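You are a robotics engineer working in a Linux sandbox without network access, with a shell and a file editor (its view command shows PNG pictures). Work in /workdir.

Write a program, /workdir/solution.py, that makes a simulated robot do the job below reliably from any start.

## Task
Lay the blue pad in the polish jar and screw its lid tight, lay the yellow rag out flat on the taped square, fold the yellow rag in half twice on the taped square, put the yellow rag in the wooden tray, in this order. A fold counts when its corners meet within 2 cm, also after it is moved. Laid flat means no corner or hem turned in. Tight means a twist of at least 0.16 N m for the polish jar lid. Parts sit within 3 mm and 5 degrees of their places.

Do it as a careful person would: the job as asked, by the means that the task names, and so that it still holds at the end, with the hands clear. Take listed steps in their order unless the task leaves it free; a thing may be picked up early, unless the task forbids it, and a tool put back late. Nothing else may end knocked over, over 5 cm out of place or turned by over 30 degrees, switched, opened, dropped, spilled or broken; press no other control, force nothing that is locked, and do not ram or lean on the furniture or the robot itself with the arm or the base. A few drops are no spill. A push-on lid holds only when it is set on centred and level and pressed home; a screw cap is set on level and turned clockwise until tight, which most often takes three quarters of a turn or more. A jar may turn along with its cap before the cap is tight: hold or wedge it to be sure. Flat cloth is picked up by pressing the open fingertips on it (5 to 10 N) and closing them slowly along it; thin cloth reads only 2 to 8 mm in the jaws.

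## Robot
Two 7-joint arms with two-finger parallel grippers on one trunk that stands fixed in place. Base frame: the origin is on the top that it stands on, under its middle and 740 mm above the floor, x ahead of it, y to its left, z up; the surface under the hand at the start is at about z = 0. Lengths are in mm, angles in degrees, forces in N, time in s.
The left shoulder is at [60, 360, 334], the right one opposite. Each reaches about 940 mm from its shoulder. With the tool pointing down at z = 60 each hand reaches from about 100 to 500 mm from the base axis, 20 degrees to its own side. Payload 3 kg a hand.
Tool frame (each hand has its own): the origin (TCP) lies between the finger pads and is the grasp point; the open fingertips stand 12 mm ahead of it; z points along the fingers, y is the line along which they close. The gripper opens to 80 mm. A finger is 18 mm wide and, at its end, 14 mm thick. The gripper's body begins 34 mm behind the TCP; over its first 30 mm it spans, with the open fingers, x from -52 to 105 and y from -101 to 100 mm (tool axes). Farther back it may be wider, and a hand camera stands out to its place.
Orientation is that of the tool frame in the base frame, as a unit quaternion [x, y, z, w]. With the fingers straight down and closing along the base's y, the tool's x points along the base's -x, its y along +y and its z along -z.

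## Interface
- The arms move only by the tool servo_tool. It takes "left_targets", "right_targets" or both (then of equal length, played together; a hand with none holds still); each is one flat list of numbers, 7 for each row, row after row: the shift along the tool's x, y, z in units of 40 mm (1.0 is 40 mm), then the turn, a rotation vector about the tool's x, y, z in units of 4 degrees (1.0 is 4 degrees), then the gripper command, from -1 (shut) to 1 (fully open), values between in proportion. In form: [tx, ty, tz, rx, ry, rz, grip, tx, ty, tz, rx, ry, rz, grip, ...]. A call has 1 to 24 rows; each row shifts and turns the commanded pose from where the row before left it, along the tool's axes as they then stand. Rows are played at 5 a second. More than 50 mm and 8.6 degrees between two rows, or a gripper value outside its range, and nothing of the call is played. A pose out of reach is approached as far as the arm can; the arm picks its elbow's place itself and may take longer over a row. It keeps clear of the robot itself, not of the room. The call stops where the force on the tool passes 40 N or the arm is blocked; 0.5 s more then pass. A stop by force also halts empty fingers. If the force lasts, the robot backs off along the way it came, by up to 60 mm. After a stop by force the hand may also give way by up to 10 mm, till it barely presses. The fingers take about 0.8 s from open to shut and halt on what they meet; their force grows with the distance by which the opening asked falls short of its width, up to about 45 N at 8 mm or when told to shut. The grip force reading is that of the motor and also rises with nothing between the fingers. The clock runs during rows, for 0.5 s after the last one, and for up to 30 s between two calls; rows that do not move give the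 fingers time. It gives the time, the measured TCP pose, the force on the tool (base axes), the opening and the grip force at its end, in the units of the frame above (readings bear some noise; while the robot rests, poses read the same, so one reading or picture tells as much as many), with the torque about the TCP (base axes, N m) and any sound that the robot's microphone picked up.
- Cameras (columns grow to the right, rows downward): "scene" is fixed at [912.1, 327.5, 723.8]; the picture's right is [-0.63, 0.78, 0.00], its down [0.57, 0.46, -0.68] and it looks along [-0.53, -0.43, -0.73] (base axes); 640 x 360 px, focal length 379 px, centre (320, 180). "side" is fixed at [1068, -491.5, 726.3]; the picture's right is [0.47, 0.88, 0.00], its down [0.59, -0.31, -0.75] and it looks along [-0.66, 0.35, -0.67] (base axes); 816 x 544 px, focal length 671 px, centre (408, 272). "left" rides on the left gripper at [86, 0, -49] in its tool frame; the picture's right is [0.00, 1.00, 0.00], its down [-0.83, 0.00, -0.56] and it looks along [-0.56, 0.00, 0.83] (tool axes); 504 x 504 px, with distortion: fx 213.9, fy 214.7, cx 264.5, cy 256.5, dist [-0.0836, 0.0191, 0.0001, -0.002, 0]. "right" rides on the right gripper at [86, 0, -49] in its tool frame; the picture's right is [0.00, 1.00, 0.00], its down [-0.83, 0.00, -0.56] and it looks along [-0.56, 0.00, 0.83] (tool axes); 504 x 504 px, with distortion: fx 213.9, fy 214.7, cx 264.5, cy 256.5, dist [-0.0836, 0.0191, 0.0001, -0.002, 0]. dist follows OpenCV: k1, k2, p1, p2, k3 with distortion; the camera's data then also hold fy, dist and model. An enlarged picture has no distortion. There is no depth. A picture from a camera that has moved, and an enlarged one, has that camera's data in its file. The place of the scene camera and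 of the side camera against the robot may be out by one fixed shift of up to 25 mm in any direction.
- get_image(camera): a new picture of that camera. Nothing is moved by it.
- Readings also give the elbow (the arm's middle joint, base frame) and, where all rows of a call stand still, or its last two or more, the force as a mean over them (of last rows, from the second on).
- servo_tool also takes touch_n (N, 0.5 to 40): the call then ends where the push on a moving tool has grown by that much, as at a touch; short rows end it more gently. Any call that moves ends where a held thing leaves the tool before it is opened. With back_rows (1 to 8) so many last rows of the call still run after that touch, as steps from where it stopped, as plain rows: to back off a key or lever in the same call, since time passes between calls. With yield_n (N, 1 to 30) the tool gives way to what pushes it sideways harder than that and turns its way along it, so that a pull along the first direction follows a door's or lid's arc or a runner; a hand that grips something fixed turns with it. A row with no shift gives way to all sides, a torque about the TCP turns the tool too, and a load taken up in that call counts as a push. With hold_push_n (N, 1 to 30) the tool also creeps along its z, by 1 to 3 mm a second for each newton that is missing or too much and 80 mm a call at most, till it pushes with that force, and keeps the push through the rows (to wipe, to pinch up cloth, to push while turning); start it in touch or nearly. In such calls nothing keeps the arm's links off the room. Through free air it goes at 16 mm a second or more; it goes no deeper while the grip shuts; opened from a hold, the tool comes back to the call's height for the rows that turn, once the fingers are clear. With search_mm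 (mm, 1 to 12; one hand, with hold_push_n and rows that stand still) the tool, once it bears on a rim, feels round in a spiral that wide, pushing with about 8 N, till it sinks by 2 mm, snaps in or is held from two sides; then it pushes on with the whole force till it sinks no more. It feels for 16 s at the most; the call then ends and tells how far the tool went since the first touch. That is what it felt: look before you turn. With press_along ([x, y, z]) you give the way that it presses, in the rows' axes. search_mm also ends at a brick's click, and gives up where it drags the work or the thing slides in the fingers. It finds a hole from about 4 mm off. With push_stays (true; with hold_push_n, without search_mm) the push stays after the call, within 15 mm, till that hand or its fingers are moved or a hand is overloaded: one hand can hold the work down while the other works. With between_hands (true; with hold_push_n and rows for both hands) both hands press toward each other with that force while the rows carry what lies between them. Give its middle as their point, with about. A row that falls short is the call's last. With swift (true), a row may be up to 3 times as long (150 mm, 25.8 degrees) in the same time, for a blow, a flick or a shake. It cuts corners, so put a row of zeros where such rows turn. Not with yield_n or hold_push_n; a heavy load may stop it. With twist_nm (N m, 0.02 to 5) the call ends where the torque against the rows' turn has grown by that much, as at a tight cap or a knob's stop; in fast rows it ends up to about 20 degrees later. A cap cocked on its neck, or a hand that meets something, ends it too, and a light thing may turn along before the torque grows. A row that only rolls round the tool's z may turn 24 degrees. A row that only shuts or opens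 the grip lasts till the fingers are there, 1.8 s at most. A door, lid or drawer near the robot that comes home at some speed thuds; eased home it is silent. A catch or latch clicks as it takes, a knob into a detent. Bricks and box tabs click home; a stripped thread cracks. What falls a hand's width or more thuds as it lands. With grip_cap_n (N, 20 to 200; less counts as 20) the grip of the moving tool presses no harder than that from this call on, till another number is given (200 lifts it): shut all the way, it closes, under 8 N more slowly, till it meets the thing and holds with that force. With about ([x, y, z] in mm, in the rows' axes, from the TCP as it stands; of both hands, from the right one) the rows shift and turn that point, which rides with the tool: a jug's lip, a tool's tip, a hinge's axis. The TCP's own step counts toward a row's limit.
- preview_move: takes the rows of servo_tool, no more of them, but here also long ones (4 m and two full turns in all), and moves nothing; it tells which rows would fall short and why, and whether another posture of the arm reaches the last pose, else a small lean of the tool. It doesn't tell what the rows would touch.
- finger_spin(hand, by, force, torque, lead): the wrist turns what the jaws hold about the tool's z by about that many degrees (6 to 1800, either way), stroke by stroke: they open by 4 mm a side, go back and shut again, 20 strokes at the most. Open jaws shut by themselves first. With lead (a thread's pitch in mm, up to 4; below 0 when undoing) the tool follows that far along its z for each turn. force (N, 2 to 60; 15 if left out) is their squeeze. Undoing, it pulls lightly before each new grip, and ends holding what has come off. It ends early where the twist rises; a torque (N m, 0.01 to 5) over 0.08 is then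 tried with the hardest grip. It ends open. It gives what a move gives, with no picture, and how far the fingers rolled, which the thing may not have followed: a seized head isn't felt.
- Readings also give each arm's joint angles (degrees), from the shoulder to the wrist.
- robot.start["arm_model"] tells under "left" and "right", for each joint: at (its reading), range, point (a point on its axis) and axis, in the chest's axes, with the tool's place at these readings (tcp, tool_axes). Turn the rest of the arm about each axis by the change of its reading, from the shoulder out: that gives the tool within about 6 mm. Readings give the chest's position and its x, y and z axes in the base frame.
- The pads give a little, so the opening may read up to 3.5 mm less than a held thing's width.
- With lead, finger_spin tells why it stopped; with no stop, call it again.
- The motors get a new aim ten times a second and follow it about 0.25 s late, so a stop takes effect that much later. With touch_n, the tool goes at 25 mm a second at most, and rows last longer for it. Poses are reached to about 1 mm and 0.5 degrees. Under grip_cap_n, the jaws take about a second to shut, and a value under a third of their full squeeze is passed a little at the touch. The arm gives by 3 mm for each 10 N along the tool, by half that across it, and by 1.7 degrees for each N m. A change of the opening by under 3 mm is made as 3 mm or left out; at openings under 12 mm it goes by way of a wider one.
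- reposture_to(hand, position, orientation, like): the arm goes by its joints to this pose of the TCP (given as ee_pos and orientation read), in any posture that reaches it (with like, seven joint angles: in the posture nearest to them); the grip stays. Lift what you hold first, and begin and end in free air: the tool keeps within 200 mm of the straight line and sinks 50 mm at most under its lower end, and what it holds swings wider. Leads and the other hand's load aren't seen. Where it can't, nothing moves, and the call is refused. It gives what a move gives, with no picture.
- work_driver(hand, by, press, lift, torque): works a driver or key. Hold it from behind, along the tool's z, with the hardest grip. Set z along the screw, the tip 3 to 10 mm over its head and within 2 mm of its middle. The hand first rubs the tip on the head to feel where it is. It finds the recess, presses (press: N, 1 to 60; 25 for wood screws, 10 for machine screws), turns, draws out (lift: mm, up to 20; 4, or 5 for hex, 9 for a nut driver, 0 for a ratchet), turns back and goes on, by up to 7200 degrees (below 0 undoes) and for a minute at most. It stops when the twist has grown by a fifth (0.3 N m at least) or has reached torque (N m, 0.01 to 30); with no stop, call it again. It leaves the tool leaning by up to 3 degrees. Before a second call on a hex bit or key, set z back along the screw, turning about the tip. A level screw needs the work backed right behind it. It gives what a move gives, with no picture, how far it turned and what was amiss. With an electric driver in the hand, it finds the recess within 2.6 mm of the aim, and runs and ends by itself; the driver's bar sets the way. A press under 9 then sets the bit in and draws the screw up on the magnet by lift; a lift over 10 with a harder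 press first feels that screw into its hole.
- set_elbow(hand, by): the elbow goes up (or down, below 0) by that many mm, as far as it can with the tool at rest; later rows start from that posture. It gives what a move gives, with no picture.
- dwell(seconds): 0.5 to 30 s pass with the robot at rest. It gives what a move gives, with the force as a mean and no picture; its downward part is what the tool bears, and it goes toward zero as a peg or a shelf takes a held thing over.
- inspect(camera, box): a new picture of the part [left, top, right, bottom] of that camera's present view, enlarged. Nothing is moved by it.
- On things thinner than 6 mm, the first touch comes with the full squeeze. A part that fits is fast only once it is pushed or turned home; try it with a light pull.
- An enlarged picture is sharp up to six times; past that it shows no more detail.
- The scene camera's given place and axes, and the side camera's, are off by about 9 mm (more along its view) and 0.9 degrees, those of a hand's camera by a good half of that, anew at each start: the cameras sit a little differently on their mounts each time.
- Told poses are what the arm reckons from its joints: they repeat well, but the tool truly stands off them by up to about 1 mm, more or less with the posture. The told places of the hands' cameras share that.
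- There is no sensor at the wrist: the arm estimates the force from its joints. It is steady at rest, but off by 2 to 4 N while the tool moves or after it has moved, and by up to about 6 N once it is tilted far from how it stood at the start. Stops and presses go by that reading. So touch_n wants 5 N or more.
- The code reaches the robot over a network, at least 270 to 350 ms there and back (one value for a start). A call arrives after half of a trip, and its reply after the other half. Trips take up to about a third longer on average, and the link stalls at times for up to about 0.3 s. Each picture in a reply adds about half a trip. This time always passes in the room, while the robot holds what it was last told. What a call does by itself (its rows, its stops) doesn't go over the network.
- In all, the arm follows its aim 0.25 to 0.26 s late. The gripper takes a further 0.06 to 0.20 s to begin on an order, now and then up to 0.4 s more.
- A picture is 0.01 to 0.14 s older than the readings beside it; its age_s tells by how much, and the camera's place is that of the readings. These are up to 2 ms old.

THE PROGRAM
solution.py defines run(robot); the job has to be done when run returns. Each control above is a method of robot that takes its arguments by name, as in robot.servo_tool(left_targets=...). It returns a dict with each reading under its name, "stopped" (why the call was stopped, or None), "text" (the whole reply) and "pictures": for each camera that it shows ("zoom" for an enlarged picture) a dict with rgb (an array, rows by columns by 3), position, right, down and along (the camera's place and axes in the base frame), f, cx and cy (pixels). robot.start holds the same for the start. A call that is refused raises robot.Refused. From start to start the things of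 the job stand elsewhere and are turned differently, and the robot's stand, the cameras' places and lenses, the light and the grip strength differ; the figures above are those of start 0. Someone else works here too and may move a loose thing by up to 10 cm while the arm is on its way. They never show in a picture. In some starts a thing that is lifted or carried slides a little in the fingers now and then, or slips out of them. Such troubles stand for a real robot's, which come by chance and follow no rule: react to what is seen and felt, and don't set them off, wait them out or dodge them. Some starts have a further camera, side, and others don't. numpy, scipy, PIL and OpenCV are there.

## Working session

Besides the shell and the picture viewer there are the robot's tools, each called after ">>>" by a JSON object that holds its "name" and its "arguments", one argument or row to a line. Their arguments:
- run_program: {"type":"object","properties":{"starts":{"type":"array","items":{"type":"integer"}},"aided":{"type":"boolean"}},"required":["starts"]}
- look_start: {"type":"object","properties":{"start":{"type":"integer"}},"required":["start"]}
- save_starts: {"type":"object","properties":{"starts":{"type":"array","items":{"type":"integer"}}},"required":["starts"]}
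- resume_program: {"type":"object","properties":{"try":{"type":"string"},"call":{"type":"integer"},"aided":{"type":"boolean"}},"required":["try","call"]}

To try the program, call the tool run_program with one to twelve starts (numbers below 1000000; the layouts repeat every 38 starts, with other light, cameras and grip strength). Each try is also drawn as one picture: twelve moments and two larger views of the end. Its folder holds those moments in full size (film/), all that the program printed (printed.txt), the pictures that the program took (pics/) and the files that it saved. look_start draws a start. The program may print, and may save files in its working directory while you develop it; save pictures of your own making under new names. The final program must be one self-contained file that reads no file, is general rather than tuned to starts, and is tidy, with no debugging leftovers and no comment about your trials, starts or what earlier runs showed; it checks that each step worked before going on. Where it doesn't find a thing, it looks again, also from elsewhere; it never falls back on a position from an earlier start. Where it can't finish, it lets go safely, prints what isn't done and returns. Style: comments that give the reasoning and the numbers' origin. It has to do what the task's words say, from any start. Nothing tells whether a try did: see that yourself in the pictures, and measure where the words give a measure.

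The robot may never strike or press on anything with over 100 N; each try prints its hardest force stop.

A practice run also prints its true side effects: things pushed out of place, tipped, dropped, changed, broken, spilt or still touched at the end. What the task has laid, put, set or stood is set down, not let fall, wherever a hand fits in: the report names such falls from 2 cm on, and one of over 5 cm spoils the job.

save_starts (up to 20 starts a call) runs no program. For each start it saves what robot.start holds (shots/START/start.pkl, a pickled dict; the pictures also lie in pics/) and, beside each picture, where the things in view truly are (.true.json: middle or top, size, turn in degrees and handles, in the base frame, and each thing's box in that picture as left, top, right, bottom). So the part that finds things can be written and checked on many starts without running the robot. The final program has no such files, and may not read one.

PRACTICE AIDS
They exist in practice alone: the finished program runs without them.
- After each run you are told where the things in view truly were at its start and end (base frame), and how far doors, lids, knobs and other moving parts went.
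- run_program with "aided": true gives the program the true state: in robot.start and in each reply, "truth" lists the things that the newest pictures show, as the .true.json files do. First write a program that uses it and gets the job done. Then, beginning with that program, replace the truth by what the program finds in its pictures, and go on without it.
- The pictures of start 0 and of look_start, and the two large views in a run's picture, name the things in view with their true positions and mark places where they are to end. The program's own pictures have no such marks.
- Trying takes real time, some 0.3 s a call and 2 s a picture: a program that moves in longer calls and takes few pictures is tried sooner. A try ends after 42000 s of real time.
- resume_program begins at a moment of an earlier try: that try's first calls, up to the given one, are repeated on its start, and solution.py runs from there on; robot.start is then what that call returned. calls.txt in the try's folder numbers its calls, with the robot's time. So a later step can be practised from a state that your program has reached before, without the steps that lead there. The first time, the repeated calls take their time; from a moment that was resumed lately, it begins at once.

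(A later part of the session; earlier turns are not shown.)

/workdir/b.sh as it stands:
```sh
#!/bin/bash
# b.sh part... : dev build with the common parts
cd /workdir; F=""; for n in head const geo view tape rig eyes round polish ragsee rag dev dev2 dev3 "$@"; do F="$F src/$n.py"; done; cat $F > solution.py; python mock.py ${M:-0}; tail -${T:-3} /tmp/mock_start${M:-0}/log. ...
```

```bash
cd /workdir; cat src/rag.py
```

```text
class Rag:
    """Flattening, folding and putting away, in the frame of the taped square."""

    HELD = 0.8  # empty jaws read 0, the thinnest tuft 1.3 mm
    SIDE = {"left": 1, "right": -1}
    PARKED = {"left": (np.array([-60.0, 430, 300]), down(-60), 80),
              "right": (np.array([0.0, -300, 300]), down(60), 80)}

    def __init__(self, rig, eyes, jar):
        self.rig, self.eyes, self.jar = rig, eyes, jar
        self.size = np.array(RAG_SIDES)  # along x and y, when it was last seen flat
        self.folds = None  # how many it has had since then; None once it is in disorder
        self.tray = None
        self.handled = []  # where the jaws last let go of it, or failed to get it

    def do(self):
        """Looks at the rag and does what it needs next; after a bad fold it begins anew."""
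        for hand in HANDS:
            self.rig.unwind(hand)
        self.locate_tray()
        area, stalls = 0, 0
        for self.tries in range(VAR.get("tries", 20)):
            if self.rig.now["time"] > VAR["tmax"]: return  #dev
            outline = self.look()
            size = np.array(min(RAG_SIDES, RAG_SIDES[::-1], key=outline.misfit))
            if outline.misfit(size) < min(8 + stalls, 14) and np.abs(outline.corners).max() < 212 and not forced(self):
                self.size, self.folds, area, stalls = size, 0, 0, 0
                self.fold_first(outline)
            elif self.folds in (0, 1) and outline.misfit(self.size / [1, 2]) < 12:
                self.folds = 1
                self.fold_second(outline)
            elif self.folds in (1, 2) and outline.misfit(self.size / 2) < 12 and not ruin(self):
                self.folds = 2
                if self.put_away(outline) and not VAR.get("cycle"):
                    return
            else:
                # Two grips would hold the layers of a fold together, and so they do wherever
                # spreading has gained nothing twice.
                stalls += outline.area < area + 5e3
                folded = self.folds is not None and outline.area < 75e3
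                grips = None if folded or (stalls > 1 and outline.area < 95e3) else self.best_grips(outline)
                self.folds, area = None, outline.area
                if grips:
                    self.spread(grips)
                else:
                    area, stalls = 0, 0
                    self.shake_out(outline, folded)
        raise Unfinished("the rag would not lie as it should")

    def look(self):
        """The outline from above the square, or else from above the tray. The fingers stay out of it."""
        for y in (0, -300):
            self.rig.travel(right=(np.array([0.0, y + 100, 340]), down(90, 30), 80), left=self.PARKED["left"])
            self.rig.keep_posture(y)
            view = self.eyes.view("right")
            outline = Outline(view, Grid((0, y), 330), 2 + 2 * ((self.folds or 0) + (self.folds is not None)))
            seen(self, outline, view)  #dev
            if outline.area > 10e3 and outline.points[:, 1].min() > y - 320:
                return outline
        raise Unfinished("the rag can't be found")

    def locate_tray(self):
        for place in ((30, -300), (-40, -380), (60, -150)):
            self.rig.travel(right=(at(place, 340), down(90, 30), 80))
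            view = self.eyes.view("right")
            self.tray = find_tray(view, (30, -350))
            if self.tray:
                return view
        raise Unfinished("the tray can't be found")

    def holds(self, *hands):
        return all(self.rig.width(hand) > self.HELD for hand in hands)

    def hover(self, grips, z):
        """Brings the hands over their grips, one after the other so that the arms don't cross."""
        for hand in ("right", "left"):
            if hand in grips:
                xy, yaw, opening = grips[hand]
                if not self.rig.travel(**{hand: (at(xy, z), down(yaw), opening)}):
                    return False
        return True

    def pinch(self, grips, z, creep=(0, 0)):
        """Sets the open fingers down and closes them slowly. `grips` maps hands to (place,
        yaw, opening). The hands move by `creep` while they close."""
        rig = self.rig
        widest = max(opening for _, _, opening in grips.values())

        def leg(height, limit=80, **options):
            return dict({hand: (at(xy + np.multiply(creep, 1 - min(limit / opening, 1)), z + height), down(yaw),
                                min(limit, opening)) for hand, (xy, yaw, opening) in grips.items()}, **options)

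        rig.follow([leg(48)])
        for attempt in range(3):
            # A row that also moves lasts 0.2 s, so a slight bob sets the closing speed.
            closing = [leg(0.15 * (-1) ** i, limit) for i, limit in enumerate([*np.arange(widest - 8, 11, -8), 0])]
            if rig.follow([leg(13, step=20, rest=3 * (attempt > 0)), leg(6, step=4), leg(0, step=1, rest=1), *closing]):
                break
            z += 0.8
        rig.follow([dict({hand: (rig.aim[hand][0] + 8 * UP, None, 0) for hand in grips}, step=2.5)])
        print("   pinch z%.1f" % z, *["w%.1f" % rig.width(h) for h in grips])  #dev

    def pick(self, grips, z, deeper=0):
        """Pinches; a hand that comes up empty tries again, pressing harder and `deeper` mm farther in."""
        if not self.hover(grips, 110):
            return False
        for attempt in range(3):
            self.pinch(grips, z - 0.7 * attempt)
            grips = {hand: (xy + deeper * heading(yaw), yaw, opening)
                     for hand, (xy, yaw, opening) in grips.items() if not self.holds(hand)}
            if not grips:
                return True
        return False

    def let_go(self, *hands):
        """Opens the jaws no higher than 7 cm over the top, and lifts the hands away."""
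        rig = self.rig
        low = {hand: at(rig.aim[hand][0], min(rig.aim[hand][0][2], 76)) for hand in hands}
        self.handled = [place[:2] for place in low.values()]
        rig.follow([dict({hand: (low[hand],) for hand in hands}, step=25),
                    dict({hand: (None, None, 60) for hand in hands}, rest=2),
                    {hand: (low[hand] + 90 * UP,) for hand in hands}])

    def can_pinch(self, hand, xy):
        """Within reach, on the bench (it ends 230 mm ahead), and clear of the jar and the tray's rim."""
        return (self.rig.reaches(hand, xy) and xy[0] < 218 and length(xy - self.jar[:2]) > 140
                and abs(self.tray.inset(xy)) > 38)

    def wear(self, xy):
        """A corner that was just in the jaws is often curled, so another one is better."""
        return VAR["wear"] * any(length(xy - place) < 70 for place in self.handled)

    def best_grips(self, outline):
        """Grips for both hands on the two tips that most likely are corners, best of all neighbouring ones."""
        best = (np.inf, None)
        print("  tips", *[lst([*t[0], bearing(t[1]), t[2]]) for t in outline.tips()])  #dev
        for left, right in itertools.permutations(outline.tips(), 2):
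            grips = {hand: (tip + 12 * inward, wrap(bearing(inward), YAW_MIDDLE[hand]), VAR["w0"])
                     for hand, (tip, inward, _) in zip(HANDS, (left, right))}
            apart, span = grips["left"][0] - grips["right"][0], length(left[0] - right[0])
            # The hands work side by side, or the left one behind the right one.
            if (length(apart) < 190 or apart[1] < (-50 if abs(apart[0]) > 250 else 140)
                    or not all(self.can_pinch(hand, xy) and self.tray.inset(xy) < 0 and abs(yaw - YAW_MIDDLE[hand]) < 160
                               for hand, (xy, yaw, _) in grips.items())):
                continue
            cost = sum(max(angle, 90) + self.wear(tip) for tip, _, angle in (left, right)) - 0.4 * min(span, max(RAG_SIDES))
            if (outline.centre - left[0]) @ across(right[0] - left[0]) < 0:
                cost += 20 + outline.area / 1e3  # the rag would be turned over, which rolls the held hem up
            if span > max(RAG_SIDES) + 15:
                cost += 40 + outline.area / 1e3  # a diagonal: of use only on a narrow heap
            elif np.abs(outline.edge(left[0], right[0])[1]).max() < 20:
                cost -= 25  # a straight edge runs between them
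            if cost < best[0]:
                best = (cost, grips)
        return best[1]

    def spread(self, grips):
        """Lifts the rag by two corners, draws it taut, hangs it over the bench's far edge so that
        its hem can't turn under, and draws it in from there."""
        rig = self.rig
        print("  grips", *[lst([*g[0], g[1]]) for g in grips.values()])  #dev
        if not self.pick(grips, VAR["z0"], 9):
            return self.let_go(*HANDS)
        middle, apart = (grips["left"][0] + grips["right"][0]) / 2, grips["left"][0] - grips["right"][0]
        half = min(length(apart) / 2 - 5, 205)
        yaws = {"left": -45, "right": 45}

        def leg(x, z, lean=0, pitch=0, **options):
            return dict({hand: (np.array([x, side * half, z]), turn((0, 1, 0), -lean) @ down(yaws[hand], pitch))
                         for hand, side in self.SIDE.items()}, **options)

        midway = {hand: (at((middle + [120, 0]) / 2 + side * half * heading((wrap(bearing(apart), 90) + 90) / 2), 220),
                         down((grips[hand][1] + yaws[hand]) / 2)) for hand, side in self.SIDE.items()}
        lifted = rig.follow([dict({hand: (rig.aim[hand][0] + 50 * UP,) for hand in HANDS}, step=25),
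                             dict(midway, step=35), leg(120, 370, step=35, rest=1)])
        for limit in (188, 212):
            if lifted and self.holds(*HANDS) and half < limit:
                step, half = max((limit - half) / 23, 2), limit
                if not rig.follow([leg(120, 370, step=step)], touch_n=8):
                    break
        note = "%d F%d w%.1f %.1f" % (length(rig.pos("left") - rig.pos("right")), (rig.force("right") - rig.force("left"))[1] / 2, rig.width("left"), rig.width("right"))  #dev
        if not (lifted and self.holds(*HANDS)):
            print("  taut", note, "LOST")  #dev
            return self.trail("right" if self.holds("right") else "left")
        half = length(rig.pos("left") - rig.pos("right")) / 2 - VAR["slack"]
        # Taut, the grips on a short side are up to 335 mm apart and those on a long one 345 or more.
        hanging = RAG_SIDES[int(340 < 2 * (half + VAR["slack"]) < 400)]
        zr = 66
        end, low = 8 - hanging / 2 + 0.6 * (zr - 15), hanging - 76
        rig.follow([leg(120, 370), leg(270, 370, 25, step=30, rest=2), leg(270, low, 25, step=25, rest=1),
                    leg(160, low - 10, step=25), leg(end + 22, zr + 20, 0, 28, step=30), leg(end, zr, 0, 28, step=10)])
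        print("  taut", note, "> %.1f %.1f" % (rig.width("left"), rig.width("right")))  #dev
        self.let_go(*HANDS)

    def shake_out(self, outline, folded):
        """Lifts the rag by its top layer near one tip, or by its middle, so that it falls open."""
        # The loose corners of a fold lie to the near right; the other tips are creases.
        tips = sorted(outline.tips(), key=lambda tip: tip[0].sum() if folded else max(tip[2], 90) + self.wear(tip[0]))
        for xy, inward in [(tip + 36 * inward, inward) for tip, inward, _ in tips] + [(outline.centre, (1, 0))]:
            for hand in HANDS[::-1]:
                if self.can_pinch(hand, xy):
                    print("  shake", hand, lst(xy))  #dev
                    yaw = wrap(2 * bearing(inward), 2 * YAW_MIDDLE[hand]) / 2
                    if hand == "left":
                        self.rig.travel(right=self.PARKED["right"])
                    if self.pick({hand: (xy, yaw, 44)}, 13 + 2 * (self.tray.inset(xy) > 0) + TRAY_FLOOR * (self.tray.inset(xy) > 0)):
                        return self.trail(hand)
                    self.let_go(hand)
                    break

    def trail(self, hand):
        """Draws the rag, which hangs from one hand, in over the bench's far edge. Its lowest
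        point, which is a corner, then lies free at the far end."""
        rig, side = self.rig, self.SIDE[hand]
        other = HANDS[hand == "left"]
        rig.move(**{other: (None, None, 80)})
        rig.travel(**{other: self.PARKED[other]})
        axes = down(-45 * side)
        rig.follow([{hand: (at(rig.aim[hand][0], max(rig.aim[hand][0][2], 250)),), "step": 30},
                    {hand: (np.array([120.0, 100 * side, 400]), axes), "step": 30},
                    {hand: (np.array([275.0, 130 * side, 370]), turn((0, 1, 0), -25) @ axes), "step": 30, "rest": 3},
                    {hand: (np.array([120.0, 30 + 80 * side, 290]), axes), "step": 30},
                    {hand: (np.array([-250.0, 90, 50]), down(-15, 20)), "step": 30}])
        print("  trail w%.1f" % rig.width(hand))  #dev
        self.let_go(hand)
        self.handled = []

    def fold_first(self, outline):
        rig = self.rig
        grips = {hand: (xy, bearing(inward), VAR["w1"])
                 for hand, (xy, inward) in zip(HANDS, (outline.middle(1, 14), outline.middle(3, 14)))}
        if not self.pick(grips, VAR["z1"]):
            return self.let_go(*HANDS)
        half = length(grips["left"][0] - grips["right"][0]) / 2
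        hang = self.size[1] / 2 + 2

        def leg(y, z, roll=0, **options):
            lean = turn((1, 0, 0), -roll)
            return dict(left=(np.array([-half, y, z]), lean @ down(0)), right=(np.array([half, y, z]), lean @ down(180)), **options)

        end, roll = hang - 108, VAR["roll"]
        rig.follow([dict({hand: (at(xy, hang + 32),) for hand, (xy, _, _) in grips.items()}, step=25),
                    leg(0, hang + 32, step=25), leg(-92, hang + 20, step=30, rest=3)])
        z = 22 + roll * 0.35
        rig.follow([leg(-180, hang + 12, step=48), leg(-145, hang - 21, step=49), leg(-100, hang - 40, step=49),
                    leg(end - 25, z + 8, roll, step=25), leg(end, z, roll, step=12)])
        rig.follow([dict({hand: (None, None, 36 - roll / 5) for hand in HANDS}, rest=1), leg(end + roll, 70, roll, step=18), leg(end + roll, 130)])

    def fold_second(self, outline):
        rig = self.rig
        crease, _ = outline.middle(0, 9)
        hem, way = outline.middle(2, 21)
        yaw = bearing(way)
        if not (rig.travel(right=(at(hem - way * 60, 130), down(yaw), 44), left=(at(crease + way * 60, 130), down(yaw + 180), 56))
                and rig.move(right=(at(hem, 85),), left=(at(crease, 110),))
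                and self.pick({"left": (crease, yaw + 180, 56)}, 12.7)):
            return self.let_go(*HANDS)

        def pull(by, z, opening=None, **options):
            return dict(left=(at(crease + way * by, 44),), right=(at(hem + way * (by + 2), z), None, opening), **options)

        d = 34
        rig.follow([pull(0, 85, step=8), pull(8, 85, step=8, rest=3), pull(8, 25, step=15), pull(d, 25, step=6, rest=3)])
        if not self.holds("left"):
            return self.let_go(*HANDS)
        rig.follow([pull(d + 2, 25, 32), pull(d + 4, 25, 20), pull(d + 6, 25, 0), dict(rest=3)])
        print("  G", gather(self, "w%.1f %.1f" % (rig.width("left"), rig.width("right")), way))  #dev
        if not self.holds(*HANDS):
            return self.let_go(*HANDS)
        crease, hem = crease + way * (d + 6), hem + way * (d + 6)
        half, hang = length(crease - hem) / 2, self.size[0] / 2 - 21

        def leg(x, z, roll=0, **options):
            lean, deeper = turn((0, 1, 0), roll), np.array([12, 0, 0] if roll else [0, 0, 12])
            return dict(left=(np.array([x, 30 + half, z]), lean @ down(-90)),
                        right=(np.array([x, 30 - half, z]) - deeper, lean @ down(90)), **options)

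        rig.follow([dict(left=(at(crease, 55),), right=(at(hem, 43),), step=10, rest=1),
                    dict(left=(at(crease, hang + 35),), right=(at(hem, hang + 23),), step=25),
                    leg(-47, hang + 50, step=25, rest=3)])
        rig.follow([leg(-135, hang + 28, step=48), leg(-100, hang - 5, step=49), leg(-55, hang - 26, step=49),
                    leg(hang - 103, 40.5, 30, step=25), leg(hang - 75, 32.5, 30, step=12)])
        rig.follow([dict({hand: (None, None, 30) for hand in HANDS}, rest=1), leg(hang - 40, 62.5, 30, step=15),
                    leg(hang - 40, 130, 30)])

    def put_away(self, outline):
        rig = self.rig
        self.locate_tray()
        tray, yaw = self.tray.middle, self.tray.yaw
        way = heading(yaw - 90)
        edge, inward = outline.middle(3)
        inset = 30
        opening = inset + 16
        spot = edge + inward * (inset - opening / 2)
        rig.travel(right=(at(spot, 90), down(bearing(inward) - 90), opening))
        self.pinch({"right": (spot, bearing(inward) - 90, opening)}, 14.3, inward * (opening / 2 - 2))
        start = rig.aim["right"][0][:2]
        rig.move(right=(at(start, 30),), step=6)
        if not self.holds("right"):
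            self.let_go("right")
            return False
        end, short = 110 - 0.7 * inset, 188 - self.size[0] / 2

        def leg(d, z, opening=None, **options):
            return dict(right=(at(tray + way * d, z), down(yaw), opening), **options)

        for n, (zt, zm, dm, v) in enumerate(VAR["trials"]):
            if n:
                rig.follow([leg(end - 30, 90, step=20), leg(end - 70, 150, step=25), leg(end - 70, 250, step=25),
                            dict(right=(np.array([-80.0, 30, 230]), down(90)), step=30, rest=3),
                            dict(right=(np.array([-130.0, 30, 185]),), step=45), dict(right=(np.array([-60.0, 30, 135]),), step=45),
                            dict(right=(at(start, 30),), step=20)])
                print("   back", quick(self, 0))
                inward = np.array([-1.0, 0])
            curve = np.array([start, start + heading(-60) * 100, tray - way * 280, tray - way * 150])
            tail, legs = start + inward * 130, []
            for s in np.linspace(0, 1, 17)[1:]:
                xy = np.array([(1 - s) ** 3, 3 * s * (1 - s) ** 2, 3 * s * s * (1 - s), s ** 3]) @ curve
                tail = xy - unit(xy - tail) * 130
                legs.append(dict(right=(at(xy, 30 + (80 - 30) * max(0, 2 * s - 1)), down(bearing(xy - tail) + 90))))
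            rig.follow(legs)
            rig.follow([leg(-72, zt, step=18), leg(dm - short, zm, step=v), leg(end - 12, 44, step=v), leg(end, 32, step=8)])
            print("   trial", zt, zm, dm, v, "w%.1f" % rig.width("right"), quick(self, yaw - 90))
        rig.follow([leg(end - 3, 32, 22, rest=1), leg(end + 6, 72, step=12)])
        outline = Outline(self.locate_tray(), Grid(self.tray.middle, 260, 1), 12)
        seen(self, outline, None, way)  #dev
        closeup(self, outline, "tray")  #dev
        self.folds = 2
        return self.tray.inset(outline.points).min() > 0 and outline.misfit(self.size[::-1] / 2) < 16
```

```bash
cd /workdir; cat src/head.py src/const.py src/geo.py src/view.py src/rig.py src/eyes.py
```

```text
import itertools
import re
from collections import namedtuple

import cv2
import numpy as np
from scipy import ndimage
from scipy.optimize import least_squares
from scipy.spatial.transform import Rotation as Rot

# Sizes in mm, measured in pictures of the things.
RAG_SIDES = (376, 332)
TRAY_SIDE, TRAY_RIM, TRAY_FLOOR = 240, 40, 6
BOARD_TOP = 12
TIPS = 12  # the fingertips' lead on the TCP


class Unfinished(Exception):
    """A step has failed for good; the text says why."""


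HANDS = ("left", "right")
UP = np.array([0.0, 0.0, 1.0])


def heading(degrees):
    """Unit vectors on the table for these angles from the x axis."""
    radians = np.radians(degrees)
    return np.stack([np.cos(radians), np.sin(radians)], -1)


def bearing(vector):
    return float(np.degrees(np.arctan2(vector[1], vector[0])))


def wrap(degrees, middle=0.0):
    return (degrees - middle + 180) % 360 - 180 + middle


def length(vector):
    return float(np.linalg.norm(vector))


def unit(vector):
    return np.asarray(vector, float) / max(length(vector), 1e-9)


def at(xy, z):
    return np.array([xy[0], xy[1], z], float)


def turn(axis, degrees):
    return Rot.from_rotvec(unit(axis) * degrees, degrees=True).as_matrix()


def halfway(a, b):
    return a @ Rot.from_rotvec(Rot.from_matrix(a.T @ b).as_rotvec() / 2).as_matrix()


def down(yaw, pitch=0.0):
    """The tool pointing down, with its camera on the side opposite to `yaw` and the jaws
    closing across it. A pitch above 0 tips the fingers toward the camera's side."""
    return turn(UP, yaw) @ turn((0, 1, 0), pitch) @ np.diag([-1.0, 1.0, -1.0])


def across(vector):
    """The vector turned a quarter turn to the left."""
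    return np.array([-vector[1], vector[0]])


class Box:
    """A rectangle on the top: its middle, its half sizes and its yaw."""

    def __init__(self, middle, half, yaw):
        self.middle, self.half, self.yaw = np.asarray(middle, float), np.asarray(half, float), yaw

    def inset(self, points):
        """How far points lie inside it; below 0 they lie outside."""
        local = (np.asarray(points)[..., :2] - self.middle) @ heading([self.yaw, self.yaw + 90]).T
        return (self.half - np.abs(local)).min(axis=-1)


class Frame:
    """A frame on the bench top, given by its place and yaw in the base frame."""

    def __init__(self, origin=(0, 0), yaw=0.0):
        self.origin, self.yaw = at(origin, 0), yaw

    def axes(self, axes):
        return turn(UP, -self.yaw) @ np.asarray(axes, float)

    def point(self, point):
        return self.axes(np.asarray(point, float) - self.origin)


class View:
    """One picture with its camera. `mount` (3 angles in degrees, 3 shifts in mm, in
    the camera's axes) corrects the told pose for the way the camera really sits."""

    def __init__(self, picture, mount=None, frame=Frame()):
        self.rgb = np.asarray(picture["rgb"], np.float32)
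        self.told_axes = frame.axes(np.column_stack([picture[k] for k in ("right", "down", "along")]))
        self.told_pos = frame.point(picture["position"])
        self.focal = np.array([picture["f"], picture.get("fy", picture["f"])], float)
        self.centre = np.array([picture["cx"], picture["cy"]], float)
        self.dist = np.array(picture.get("dist", np.zeros(5)), float)
        self.remount(np.zeros(6) if mount is None else mount)

    def remount(self, mount):
        self.axes = self.told_axes @ Rot.from_rotvec(mount[:3], degrees=True).as_matrix()
        self.pos = self.told_pos + self.told_axes @ mount[3:]

    def project(self, points):
        local = (np.asarray(points, float) - self.pos) @ self.axes
        depth = np.maximum(local[..., 2], 1e-3)
        x, y = local[..., 0] / depth, local[..., 1] / depth
        k1, k2, p1, p2, k3 = self.dist
        r2 = np.minimum(x * x + y * y, 6.0)  # the lens model holds only inside the picture
        k = 1 + k1 * r2 + k2 * r2 ** 2 + k3 * r2 ** 3
        bent = np.stack([x * k + 2 * p1 * x * y + p2 * (r2 + 2 * x * x),
                         y * k + p1 * (r2 + 2 * y * y) + 2 * p2 * x * y], -1)
        return np.clip(bent * self.focal + self.centre, -1e4, 1e4)

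    def flat_pixels(self, pixels):
        """Pixels as directions [x, y, 1] in the camera's axes."""
        bent = ((np.asarray(pixels, float) - self.centre) / self.focal).reshape(-1, 1, 2)
        flat = cv2.undistortPointsIter(bent, np.eye(3), self.dist, None, None,
                                       (cv2.TERM_CRITERIA_COUNT, 30, 0)).reshape(-1, 2)
        return np.column_stack([flat, np.ones(len(flat))])

    def on_plane(self, flat, z=0.0):
        rays = flat @ self.axes.T
        return self.pos + rays * ((z - self.pos[2]) / rays[:, 2:])

    def sample(self, points, image=None):
        """Colours at points of the room (rows x columns x 3); 0 outside the picture."""
        pixels = self.project(points).astype(np.float32)
        return cv2.remap(self.rgb if image is None else image, pixels[..., 0], pixels[..., 1],
                         cv2.INTER_LINEAR)

    def plan(self, grid, z=0.0, image=None):
        """The picture as seen from straight above, on a Grid at height z."""
        return self.sample(grid.points(z), image)


class Grid:
    """A raster on the table: rows run along x, columns along y."""

    def __init__(self, centre, half, step=1.0):
        self.step = step
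        self.origin = np.asarray(centre, float)[:2] - half
        self.shape = tuple(np.broadcast_to(np.round(2 * np.asarray(half) / step), 2).astype(int))

    def points(self, z=0.0):
        cells = np.stack(np.indices(self.shape), -1)
        return np.concatenate([self.place(cells), np.full(self.shape + (1,), z)], -1)

    def place(self, cells):
        return self.origin + np.asarray(cells, float) * self.step

    def cell(self, xy):
        return (np.asarray(xy, float)[..., :2] - self.origin) / self.step
# Joint 7 gives each hand about 330 degrees of yaw over the bench; these are the middles.
YAW_MIDDLE = {"left": -100.0, "right": 52.0}
# Distances from the shoulder at which the elbow is folded right in, and nearly straight.
NEAREST, FARTHEST = 270, 790


class Rig:
    """The two arms, moved by goals in the base frame. A goal is (position, axes, opening);
    what is None or left out stays. Rows count from the pose last asked for, not from the
    measured one, so that pose is tracked here."""

    def __init__(self, robot):
        self.robot, self.now, self.frame = robot, robot.start, Frame()
        self.opening = {hand: self.width(hand) for hand in HANDS}
        self.aim, self.postures = {}, {}
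        self.sync()

    def work_in(self, frame):
        """From now on, poses count in this frame instead of the base frame."""
        self.frame = frame
        self.aim = {hand: (frame.point(pos), frame.axes(axes)) for hand, (pos, axes) in self.aim.items()}

    def pos(self, hand):
        return self.frame.point(self.now[hand + "_ee_pos"])

    def axes(self, hand):
        return self.frame.axes(Rot.from_quat(self.now[hand + "_orientation"]).as_matrix())

    def reaches(self, hand, xy):
        """Whether the hand gets down to the top here while it points straight down."""
        shoulder = self.frame.point([60, 360 if hand == "left" else -360, 0])
        return NEAREST < length(xy - shoulder[:2]) < FARTHEST

    def width(self, hand):
        return float(self.now[hand + "_width"])

    def force(self, hand):
        return self.frame.axes(self.now[hand + "_force"])

    def sync(self, hands=HANDS):
        for hand in hands:
            self.aim[hand] = (self.pos(hand), self.axes(hand))

    @staticmethod
    def split(hand, axes):
        """An orientation as a yaw within the hand's range and a lean (rotation vector)."""
        yaw = wrap(bearing((axes[1, 1], -axes[0, 1])), YAW_MIDDLE[hand])
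        return yaw, Rot.from_matrix(down(yaw).T @ axes).as_rotvec(degrees=True)

    def yaw(self, hand):
        return self.split(hand, self.aim[hand][1])[0]

    def play(self, paths, **options):
        """Plays poses (position, axes, opening), one a row. False if cut short."""
        first = 0
        while first < len(next(iter(paths.values()))):
            targets = {}
            for hand, path in paths.items():
                rows = []
                for pos, axes, opening in path[first:first + 24]:
                    last_pos, last_axes = self.aim[hand]
                    rows += [*(last_axes.T @ (pos - last_pos) / 40),
                             *(Rot.from_matrix(last_axes.T @ axes).as_rotvec(degrees=True) / 4),
                             np.clip(opening / 40 - 1, -1, 1)]
                    self.aim[hand], self.opening[hand] = (pos, axes), opening
                targets[hand + "_targets"] = np.round(rows, 6).tolist()
            self.now = self.robot.servo_tool(**targets, **options)
            stop = self.now["stopped"] or ""
            if not stop and "out of reach" not in self.now["text"]:
                first += 24
                continue
            self.sync(paths)
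            row = re.search(r"row (\d+)", stop)
            if row:
                first += int(row.group(1)) - 1
                self.opening.update({hand: path[first][2] for hand, path in paths.items()})
            if not row or "left the tool" not in stop:
                return False
            # Cloth that shifts in the jaws also sets this stop off, so the move is finished
            # (by a half step, as the arm lags) and the caller checks what is still held.
            paths = {hand: [((self.aim[hand][0] + path[first][0]) / 2,
                             halfway(self.aim[hand][1], path[first][1]), path[first][2])] + path[first:]
                     for hand, path in paths.items()}
            first = 0
        return True

    def follow(self, legs, **options):
        """Straight legs in one go. A leg maps hands to goals, and may give "step" (mm a
        row) and "rest" (rows of standing still at its end)."""
        hands = [hand for hand in HANDS if any(hand in leg for leg in legs)]
        last = {hand: (*self.aim[hand], self.opening[hand]) for hand in hands}
        paths = {hand: [] for hand in hands}
        for leg in legs:
            count, ends = 1, {}
            for hand in hands:
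                goal = (*leg.get(hand, ()), None, None, None)
                pos, axes, opening = (old if new is None else new for old, new in zip(last[hand], goal))
                a, b = (np.r_[p, np.hstack(self.split(hand, r))] for p, r in (last[hand][:2], (pos, axes)))
                ends[hand] = (a, b, opening)
                # A row may be 50 mm and 8.6 degrees long.
                count = max(count, int(np.ceil(length(b[:3] - a[:3]) / leg.get("step", 45) - 1e-6)),
                            int(np.ceil(length(b[3:] - a[3:]) / 7.5)))
            for hand, (a, b, opening) in ends.items():
                for share in np.minimum(np.arange(1, count + leg.get("rest", 0) + 1) / count, 1):
                    x = a + (b - a) * share
                    axes = down(x[3]) @ Rot.from_rotvec(x[4:], degrees=True).as_matrix()
                    paths[hand].append((x[:3], axes, opening))
                last[hand] = paths[hand][-1]
        return self.play(paths, **options)

    def move(self, **leg):
        return self.follow([leg])

    def travel(self, **goals):
        """A move of empty hands through free air. An arm that has wound itself into a posture
        from which it can't go on is first taken back to the one in which it began."""
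        if self.move(**goals):
            return True
        for hand in goals:
            self.unwind(hand)
        return self.move(**goals)

    def unwind(self, hand):
        start = self.robot.start
        self.move(**{hand: (at(self.pos(hand), max(self.pos(hand)[2], 250)),)})
        self.reposture(hand, start, start[hand + "_joint angles"])

    def keep_posture(self, place):
        """The elbows wander from move to move until the arms get in each other's way, so at a
        place that is visited often they are taken back to where they were on the first visit."""
        for hand in HANDS:
            joints = list(self.now[hand + "_joint angles"])
            first = self.postures.setdefault((hand, place), joints)
            if np.abs(np.subtract(joints, first)).max() > 12:
                print("    repost", hand[0], lst(joints), lst(first))  #dev
                self.reposture(hand, self.now, first)

    def reposture(self, hand, readings, joints):
        try:
            self.now = self.robot.reposture_to(hand=hand, position=list(readings[hand + "_ee_pos"]),
                                               orientation=list(readings[hand + "_orientation"]), like=list(joints))
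        except self.robot.Refused as why:
            print("    refused", str(why)[:150])  #dev
            pass  # the other arm is in the way; the caller sees whether the next move works
        self.sync([hand])

    def lower(self, hand, z):
        """Goes down to z, or till the hand or its load touches something."""
        return self.follow([{hand: (at(self.aim[hand][0], z),), "step": 2.5}], touch_n=8)

    def release(self, hand, opening):
        """Takes the push off (the arm gives 0.3 mm a newton) and opens gently."""
        self.sync([hand])
        eased = self.pos(hand) + UP * 0.3 * max(self.force(hand)[2], 0)
        self.follow([{hand: (eased,), "rest": 1}, {hand: (None, None, self.width(hand) + 4)},
                     {hand: (None, None, opening), "rest": 1}])
        self.sync([hand])

    def clear(self):
        """Sets down whatever is still held, and lifts both hands away."""
        for hand in HANDS:
            if self.opening[hand] < 30 and self.width(hand) > 1:
                self.lower(hand, 20)
                self.release(hand, min(self.width(hand) + 20, 80))
        self.move(**{hand: (at(self.pos(hand), max(self.pos(hand)[2], 250)),) for hand in HANDS})

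    def roll(self, hand, by, step=22.0, **options):
        """Turns a hand about its own axis, clockwise from above. Such rows may be 24 degrees."""
        pos, axes = self.aim[hand]
        count = int(np.ceil(abs(by) / step - 0.01))
        return self.play({hand: [(pos, axes @ turn(UP, by * (i + 1) / count), self.opening[hand])
                                 for i in range(count)]}, **options)


class Eyes:
    """The hand cameras. They sit up to 2 cm off their told places, so they are first fitted
    on the tape; the fixed cameras are too far off and too often hidden to be of use."""

    # Poses (position, yaw, pitch) that show the tape from different sides and heights.
    SURVEY = ({"left": ((520, 100, 300), -20, 25), "right": ((470, -200, 300), 0, 25)},
              {"left": ((460, 60, 220), -90, 10), "right": ((480, -220, 220), 80, 10)},
              {"left": ((450, 70, 300), -160, 20), "right": ((430, -260, 300), 150, 20)})

    def __init__(self, rig):
        self.rig = rig
        views = {hand: [View(rig.robot.start["pictures"][hand])] for hand in HANDS}
        self.white = {hand: np.ones(3, np.float32) for hand in HANDS}
        for shift in ((0, 0, 0), (-30, -80, 60), (30, 80, 60)):
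            for poses in self.SURVEY:
                rig.travel(**{hand: (np.add(p, shift, dtype=float), down(yaw, pitch), 80)
                              for hand, (p, yaw, pitch) in poses.items()})
                for hand in HANDS:
                    views[hand].append(View(rig.robot.get_image(camera=hand)["pictures"][hand]))
                    views[hand][-1].rgb /= self.white[hand]
            for hand in HANDS:
                tint = np.median([table_colour(view) for view in views[hand]], axis=0).astype(np.float32)
                self.white[hand] *= tint
                for view in views[hand]:
                    view.rgb /= tint
            square = find_square(views["left"] + views["right"])
            if square:
                self.mounts, square, errors = calibrate(views, square)
                # A good fit has some 700 marks on the tape, half of them within 0.2 mm.
                if len(errors) > 250 and np.median(np.abs(errors)) < 0.6:
                    break
        else:
            raise Unfinished("the taped square can't be found")
        self.lenses = {hand: views[hand][-1] for hand in HANDS}
        for hand, lens in self.lenses.items():  # from here on in the tool's frame
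            lens.pos, lens.axes = (lens.pos - rig.pos(hand)) @ rig.axes(hand), rig.axes(hand).T @ lens.axes
        rig.work_in(Frame(square.centre, square.yaw))

    def view(self, hand, box=None):
        if box is None:
            reply = self.rig.robot.get_image(camera=hand)
            picture = reply["pictures"][hand]
        else:
            reply = self.rig.robot.inspect(camera=hand, box=[int(x) for x in box])
            picture = reply["pictures"]["zoom"]
        self.reply = reply  #dev
        view = View(picture, self.mounts[hand], self.rig.frame)
        view.rgb /= self.white[hand]
        return view

    def close_view(self, hand, point, half):
        """An enlarged picture of what lies within `half` of a point."""
        lens, local = self.lenses[hand], (point - self.rig.pos(hand)) @ self.rig.axes(hand)
        pixel, reach = lens.project(local), half * lens.focal[0] / length(local - lens.pos)
        return self.view(hand, np.clip([*(pixel - reach), *(pixel + reach)], 0, 503))
```

```bash
cd /workdir; cat src/ragsee.py src/dev.py src/dev2.py src/dev3.py src/m30.py src/m28.py
```

```text
def yellowness(colours):
    """The rag reads 0.13; the top, the tape, the wood and the green board read about 0."""
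    red, green, blue = np.moveaxis(colours, -1, 0)
    return np.minimum(2 * green - red - blue, (red - blue) / 2) / (red + green + blue + 15)


def woodiness(colours):
    """1 for the tray's brown, 0 for the grey top, the tape and the rag."""
    return np.clip((-blueness(colours) - 0.08) / 0.08, 0, 1) * (yellowness(colours) < 0.06)


class Outline:
    """The rag's outline in a picture from above, on a grid of 1 mm."""

    def __init__(self, view, grid, z=2.0):
        yellow = cv2.GaussianBlur(yellowness(view.plan(grid, z)), (0, 0), 1.0)
        # The edge lies at about half the rag's value; the core keeps stray specks out.
        core = ndimage.binary_opening(yellow > 0.075, iterations=2)
        mask = (yellow > 0.055) & ndimage.binary_dilation(core, iterations=12)
        contours, _ = cv2.findContours(mask.astype(np.uint8), cv2.RETR_EXTERNAL, cv2.CHAIN_APPROX_NONE)
        contour = max(contours, key=cv2.contourArea, default=np.zeros((1, 1, 2), np.int32))
        self.mask = cv2.drawContours(np.zeros(grid.shape, np.uint8), [contour], 0, 1, -1)
        self.grid, self.points = grid, grid.place(contour[:, 0, ::-1])
        self.area = float(self.mask.sum())
        self.centre = grid.place(np.argwhere(self.mask).mean(axis=0))
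        self.yaw = wrap(4 * cv2.minAreaRect(self.points.astype(np.float32))[2]) / 4
        # Counter-clockwise: far left, near left, near right, far right. Sides 0 to 3 (left, near,
        # right, far) each run from the corner of that number.
        diagonals = heading(self.yaw + np.array([45, 135, 225, 315]))
        self.corners = self.points[(self.points @ diagonals.T).argmax(axis=0)]
        # Where lines fitted to the sides meet, a curled or blurred corner would lie if it were flat.
        lines = [self.line(side) for side in range(4)]
        meets = np.array([np.cross(lines[side - 1], lines[side]) for side in range(4)])
        if np.abs(meets[:, 2]).min() > 0.9:
            self.corners = meets[:, :2] / meets[:, 2:]
        self.sides = np.linalg.norm(np.roll(self.corners, -1, axis=0) - self.corners, axis=1)

    def edge(self, a, b, share=0.8):
        """The outline's points by the middle part of the line from a to b, and how far inside it they lie."""
        along, offsets = unit(b - a), self.points - (a + b) / 2
        depths = offsets @ across(along)
        near = (np.abs(offsets @ along) < share * length(b - a) / 2) & (np.abs(depths) < 70)
        return (self.points[near], depths[near]) if near.sum() > 1 else (np.array([a, b]), np.zeros(2))

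    def line(self, side):
        points, _ = self.edge(self.corners[side], self.corners[(side + 1) % 4])
        way, point = cv2.fitLine(points.astype(np.float32), cv2.DIST_L1, 0, 0.01, 0.01).reshape(2, 2)
        return np.r_[across(way), -across(way) @ point]

    def strays(self):
        """How far the outline strays from its four straight sides."""
        corners = self.corners.astype(np.float32)
        return max(abs(cv2.pointPolygonTest(corners, point, True)) for point in self.points[::2].tolist())

    def misfit(self, size):
        """By how many mm it differs from a rectangle of this size (along x and y)."""
        return max(np.abs(self.sides - np.tile(size, 2)).max(), self.strays())

    def middle(self, side, inset=0.0):
        """The middle of a side, moved in by `inset`, and the way inward."""
        a, b = self.corners[side], self.corners[(side + 1) % 4]
        inward = across(unit(b - a))
        return (a + b) / 2 + (np.median(self.edge(a, b, 0.15)[1]) + inset) * inward, inward

    def tips(self):
        """Where the outline comes to a point: (place, way inward, angle). The angle is the
        share of a disc around the point that the rag covers."""
        radius = 30
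        offsets = np.indices((2 * radius + 1,) * 2) - radius
        disc = (np.hypot(*offsets) <= radius).astype(np.float32)
        rows, columns = np.round(self.grid.cell(self.points)).astype(int).T
        cover, x, y = (cv2.filter2D(self.mask.astype(np.float32), -1, kernel)[rows, columns]
                       for kernel in (disc, *(disc * offsets).astype(np.float32)))
        angles = 360 * cover / disc.sum()
        found = []
        for i in np.argsort(angles):
            if angles[i] < 150 and all(length(self.points[i] - tip[0]) > 40 for tip in found):
                found.append((self.points[i], unit([x[i], y[i]]), float(angles[i])))
        return found


def find_tray(view, around):
    """The tray's rim as a Box, or None: the square with wood just inside its edge and none
    just outside. The fit is 1 when that holds all round; blur leaves about 0.8 of it."""
    grid = Grid(around, 360, 2)
    wood = woodiness(view.plan(grid, TRAY_RIM)).astype(np.float32)
    offsets = np.moveaxis(np.indices((141, 141)) - 70, 0, -1) * grid.step
    best = (0.55, None)
    for yaw in np.arange(-45, 45, 1.5):
        out = np.abs(offsets @ heading([yaw, yaw + 90]).T).max(axis=-1) - TRAY_SIDE / 2
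        inside, outside = (out > -10) & (out < 0), (out > 0) & (out < 10)
        fit = cv2.filter2D(wood, -1, (inside / inside.sum() - outside / outside.sum()).astype(np.float32))
        if fit.max() > best[0]:
            best = (fit.max(), Box(grid.place(np.unravel_index(fit.argmax(), fit.shape)), TRAY_SIDE / 2, yaw))
    return best[1]


import builtins, os
def start_no(): return int(os.getcwd().split('start')[-1].split('_')[0])
_log=open('log.txt','a')
def print(*a):
    builtins.print(*a,file=_log,flush=True)
def rag(r):
    t=[t for t in r.get('truth',[]) if t['name']=='yellow rag']
    return t[0] if t else None
def ragp(r):
    t=rag(r)
    return f"RAG {[[int(x) for x in c] for c in t['own_corners']]} open {t['lies_open']} top {t['top_z']}" if t else 'RAG none'

_play=Rig.play
def _logged(self,paths,**o):
    ok=_play(self,paths,**o)
    why=self.now['stopped'] or 'reach '+' '.join(l for l in self.now['text'].split('\n') if 'out of reach' in l)
    if not ok and 'as much as was asked' not in why: print('    cut',int(self.now['time']),why[:150],*[lst(self.now[h+'_joint angles']) for h in paths])
    return ok
Rig.play=_logged
import pickle
np.set_printoptions(precision=0, suppress=True, linewidth=200)
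VAR={}
def lst(a): return str(np.round(a).astype(int).tolist()).replace(' ','')
def TC(job,fresh=True,cam='right'):
    r=job.rig.robot.get_image(camera=cam) if fresh else job.eyes.reply
    t=rag(r)
    if not t and fresh: t=rag(job.rig.robot.get_image(camera='scene'))
    return (np.array([job.rig.frame.point(c) for c in t['own_corners']]),t) if t else (None,None)
def order(job,C):
    # corners in the order far right, far left, near left, near right of the last flat state
    if C is None: return C
    d=[length(C[i]-C[i-1]) for i in range(4)]
    if min(d)>280: job.order=[int((C[:,:2]@v).argmax()) for v in ((1,-1),(1,1),(-1,1),(-1,-1))]
    return C[getattr(job,'order',[0,1,2,3])]
def offs(C,u):
    v=across(u); D=(C[:,:2]-C[1,:2])@np.array([u,v]).T
    return 'u'+lst(D[:,0])+' v'+lst(D[:,1])+' max %d'%max(length(a-b) for a in C for b in C)
def describe(C,t,u=np.array([1.,0])):
    d=lambda i,j:length(C[i]-C[j]); big=max(d(i,j) for i in range(4) for j in range(4))
    if big<110: return 'Q '+offs(C,u)+' z'+lst(C[:,2])+' top %d'%t['top_z']
    if max(d(0,1),d(2,3))<80: return 'H far'+lst((C[0]-C[1])[:2])+' near'+lst((C[3]-C[2])[:2])+' top %d'%t['top_z']
    if t['lies_open']>.85: return 'F '+lst([d(1,2),d(2,3),d(3,0),d(0,1)])+' z'+lst(C[:,2])+' mid'+lst(C.mean(0)[:2])+' top %d %.2f'%(t['top_z'],t['lies_open'])
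    return 'C '+lst(C[:,:2])+' top %d %.2f'%(t['top_z'],t['lies_open'])
def save(tag,view,**k):
    n=len([f for f in os.listdir('.') if f.startswith('look')])
    pickle.dump(dict(view=dict(view.__dict__,rgb=view.rgb.clip(0,255).round().astype('u1')),**k),open('look%02d_%s.pkl'%(n,tag),'wb'))
def seen(job,o,view,u=np.array([1.,0])):
    C,t=TC(job,False); C=order(job,C); job.look_y=-1 if o.centre[1]<-220 else 0
    if view: save('look',view,C=C,t=t)
    print('SEEN t%d'%job.rig.now['time'],lst(o.sides),'s%d'%o.strays(),'A%.1f'%(o.area/1e3),'|',describe(C,t,u) if t else '')
def gather(job,tag,v):
    K,t=TC(job); u=-across(v)
    if not t: return tag
    K=K[getattr(job,'order',[0,1,2,3])]
    return '%s f%d n%d sk%d'%(tag,(K[1]-K[0])[:2]@u,(K[3]-K[2])[:2]@u,(K[2]+K[3]-K[0]-K[1])[:2]@v/2)
def closeup(job,o,tag):
    job.rig.travel(right=(at(o.centre+[0,55],230),down(90,30),80))
    v=job.eyes.close_view('right',at(o.centre,8),125); C,t=TC(job,False); save(tag,v,C=order(job,C),t=t,centre=o.centre)
def forced(job):
    f=job.tries<=VAR.get('again',0)
    return f
def quick(job,yaw):
    C,t=TC(job); C=order(job,C)
    return describe(C,t,heading(yaw)) if t else ''
def ruin(job):
    # after the tray, or when told, the good fold is undone to practise the recovery
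    return job.look_y<0
def run(robot):
    try: main(robot)
    except Exception:
        import traceback; print(traceback.format_exc())
import pickle
NAMES={'jar':'polish jar','pad':'blue polish pad','lid':'polish jar lid'}
def true_things(job,r):
    return {k:(job.rig.frame.point(t['centre']),t['yaw'],t['tilt']) for k,n in NAMES.items() for t in r.get('truth',[]) if t['name']==n and 'centre' in t}
def f1(a): return str(np.round(np.asarray(a,float),1).tolist()).replace(' ','')
def keep(job,tag,views,thing=None,top=None):
    T=true_things(job,job.eyes.reply); n=len([f for f in os.listdir('.') if f.startswith('keep')])
    D=[dict(v.__dict__,rgb=v.rgb.clip(0,255).round().astype('u1')) for v in views]
    pickle.dump(dict(views=D,T=T,top=top,pose=thing.pose if thing else None),open('keep%02d_%s.pkl'%(n,tag),'wb'))
    if thing:
        c=thing.top-thing.axis*thing.kind.height/2; t=T.get(tag)
        print('SAW t%d'%job.rig.now['time'],tag,f1(thing.top),'t%.0f fit %.2f'%(thing.tilt,thing.fit),*(('err',f1(c-t[0]),'t%d'%t[2]) if t else ()))
def state(job,tag,look=True):
    g=job.rig; r=g.now; s=''
    if look:
        T=true_things(job,g.robot.get_image(camera='left'))
        if 'jar' in T:
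            j=T['jar']; s='jar%s y%d t%d'%(lst(j[0]),j[1],j[2])+''.join(' %s%s y%d t%d'%(k,lst(T[k][0]-j[0]),wrap(T[k][1]-j[1]),T[k][2]) for k in ('pad','lid') if k in T and length(T[k][0]-j[0])<60)
    print('  %s t%d'%(tag,r['time']),f1(g.pos('left')),'F'+lst(g.force('left')),'M%.2f w%.1f g%d'%(r['left_moment'][2],g.width('left'),r['left_finger_force']),s)
STARTS=[38,39,40,41,42,45,46,47,49,51,64,70]
def main(robot):
    k=STARTS.index(start_no()) if start_no() in STARTS else 0
    TR=[(80,62,8,18),(95,90,15,18),(110,120,25,18),(80,70,8,40),(100,105,25,35),(70,50,8,18)]
    VAR.update(w0=(58,66)[k//6],z0=(12.8,12.2,11.6)[k%3],slack=(2,4)[k%2],wear=(30,30,-20,30)[k%4],again=3,w1=(54,62)[k//2%2],z1=12.5,roll=(0,30)[k%2],
       tries=30,tmax=400,trials=TR[k%6:]+TR[:k%6])
    print('VAR',*['%s=%s'%x for x in VAR.items()])
    g=Rig(robot); e=Eyes(g)
    if 'mock' in os.getcwd(): return mock_run(g,e)
    T=true_things(type('J',(),dict(rig=g)),robot.start)
    Rag(g,e,T['jar'][0]).do(); print('RAG DONE t%d'%g.now['time'])
def mock_run(g,e):
    r=Rag(g,e,at((0,300),63)); r.tries=0; r.tray=Box((30,-350),120,5); globals()['find_tray']=lambda *a:Box((30,-350),120,5)
    o=r.look(); r.spread(r.best_grips(o)); r.shake_out(o,True); r.fold_first(o); r.fold_second(o); r.put_away(o); VAR['tries']=2; VAR['tmax']=1e4
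    try: r.do()
    except Unfinished as x: print(x)
    g.clear(); print('END')
STARTS=[38,39,40,41,42,45,46,47,49,51,64,70]
def rel(p):
    T=true_things(p,p.rig.robot.get_image(camera='left'))
    if 'lid' not in T or 'jar' not in T: T=true_things(p,p.rig.robot.get_image(camera='scene'))
    return 'rel%.1f jar%d z%.1f'%(wrap(T['lid'][1]-T['jar'][1]),T['jar'][1],T['lid'][0][2]-T['jar'][0][2]) if 'lid' in T and 'jar' in T else 'unseen'
def screw_test(self,place,jar_top,regrip):
    g=self.rig; Polish.screw=_screw
    def again(yaw=55):
        g.release('left',66); p=g.pos('left'); g.roll('left',g.yaw('left')-yaw)
        g.follow([dict(left=(at(p,max(p[2],jar_top+4.5)),down(yaw)),rest=1),dict(left=(None,None,0))])
    g.roll('left',305,13,hold_push_n=20); again(); g.roll('left',260,13,hold_push_n=5); g.sync(['left']); print(' T push5',rel(self)); again()
    for push in (10,20,30):
        g.roll('left',70,10,hold_push_n=push); g.sync(['left']); print(' T push',push,rel(self),'M%.2f'%g.now['left_moment'][2])
    again(0); p=g.pos('left'); top=p+115*UP
    g.move(left=(top,),step=20); c=top-UP*(p[2]-(jar_top-35))
    print(' T lifted',rel(self))
    ok=[g.move(right=(c+[0,-200,90],down(90,-60),72)),g.move(right=(c+[0,-70,0],down(90,-90))),g.follow([dict(right=(c,),step=6)],touch_n=8)]
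    print(' T reach',ok,g.pos('right')-c)
    if all(ok):
        g.move(right=(None,None,0)); print(' T held w%.1f'%g.width('right'),rel(self))
        for i,d in enumerate((3,3,3,3,3,3,4,4,5,5,-8,-5,-5,-5,-10)):
            g.roll('left',d,3); r=g.robot.dwell(seconds=.5)
            print(' T %d'%d,rel(self),'Ml%.2f Mr%.2f'%(r['left_moment'][2],r['right_moment'][2]))
        g.release('right',72)
    g.move(right=(c+[0,-90,0],),step=15); g.move(right=(c+[0,-250,150],down(90,-30)))
    g.move(left=(at(p,p[2]+8),),step=20); g.lower('left',p[2]-6); g.release('left',66); g.travel(right=Rag.PARKED['right'])
    return self.screw(g.pos('left'),jar_top,True)
_screw=Polish.screw
def main(robot):
    k=STARTS.index(start_no()) if start_no() in STARTS else 0
    VAR.update(tip=(17,12)[k%2],w0=(70,58)[k%2],yl=(-45,-45,-110)[k%3],zr=(60,72)[k//6],again=int(k%4==3),sh=(-3,-5)[k//2%2],w1=54,st=(0,2)[k//6],roll=(0,30)[k%2],
       bc=(0,-3,-3)[k//4],bh=(0,-3,1)[k//4],tries=7,**[dict(zt=80,zm=62,v=18),dict(zt=95,zm=90,v=18),dict(zt=80,zm=70,v=40)][k%3])
    print('VAR',*['%s=%s'%x for x in VAR.items()])
    if k in (0,2,5): Polish.screw=screw_test; VAR['tries']=5
    g=Rig(robot); e=Eyes(g); p=Polish(g,e)
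    g.travel(right=Rag.PARKED['right'])
    if 'mock' in os.getcwd(): return mock_run(g,e,p)
    p.do(); print('JAR DONE t%d'%g.now['time'])
    Rag(g,e,p.places[JAR][0]).do(); print('RAG DONE t%d'%g.now['time'])
    g.clear()
def mock_run(g,e,p):
    class T: pass
    def ex(kind,top):
        t=T(); t.kind,t.top,t.axis,t.tilt,t.fit,t.pose,t.views=kind,np.array(top),UP,0,0,np.r_[top,0,0],[e.view('left')]; return t
    Polish.examine(p,JAR,at((0,300),63)); p.overlook(*p.LOOKOUTS[0]); p.examine=ex; p.holds=lambda k:True; p.still_there=lambda t:True
    p.places={JAR:[at((0,300),63)],PAD:[at((80,300),28)],LID:[at((160,300),26)]}
    j=p.find(JAR); p.has_pad(j); p.take(j); p.set_down(JAR); p.lay_pad(j); p.close(j)
    r=Rag(g,e,j.top); r.tries=0; r.tray=Box((30,-350),120,5); globals()['find_tray']=lambda *a:Box((30,-350),120,5)
    o=r.look(); r.spread(r.best_grips(o)); r.shake_out(o); r.fold_first(o); r.fold_second(o); r.put_away(o); VAR['tries']=2
    try: r.do()
    except Unfinished as x: print(x)
    g.clear(); print('END')
```

```bash
cd /workdir; sed -i 's/wear=(30,30,-20,30)/wear=(55,30,-20,55)/' src/m30.py; ./b.sh m30
```

```text
mock ok 131 calls 338 s
  taut 424 F0 w3.0 3.0 > 3.0 3.0
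the rag would not lie as it should
END
```

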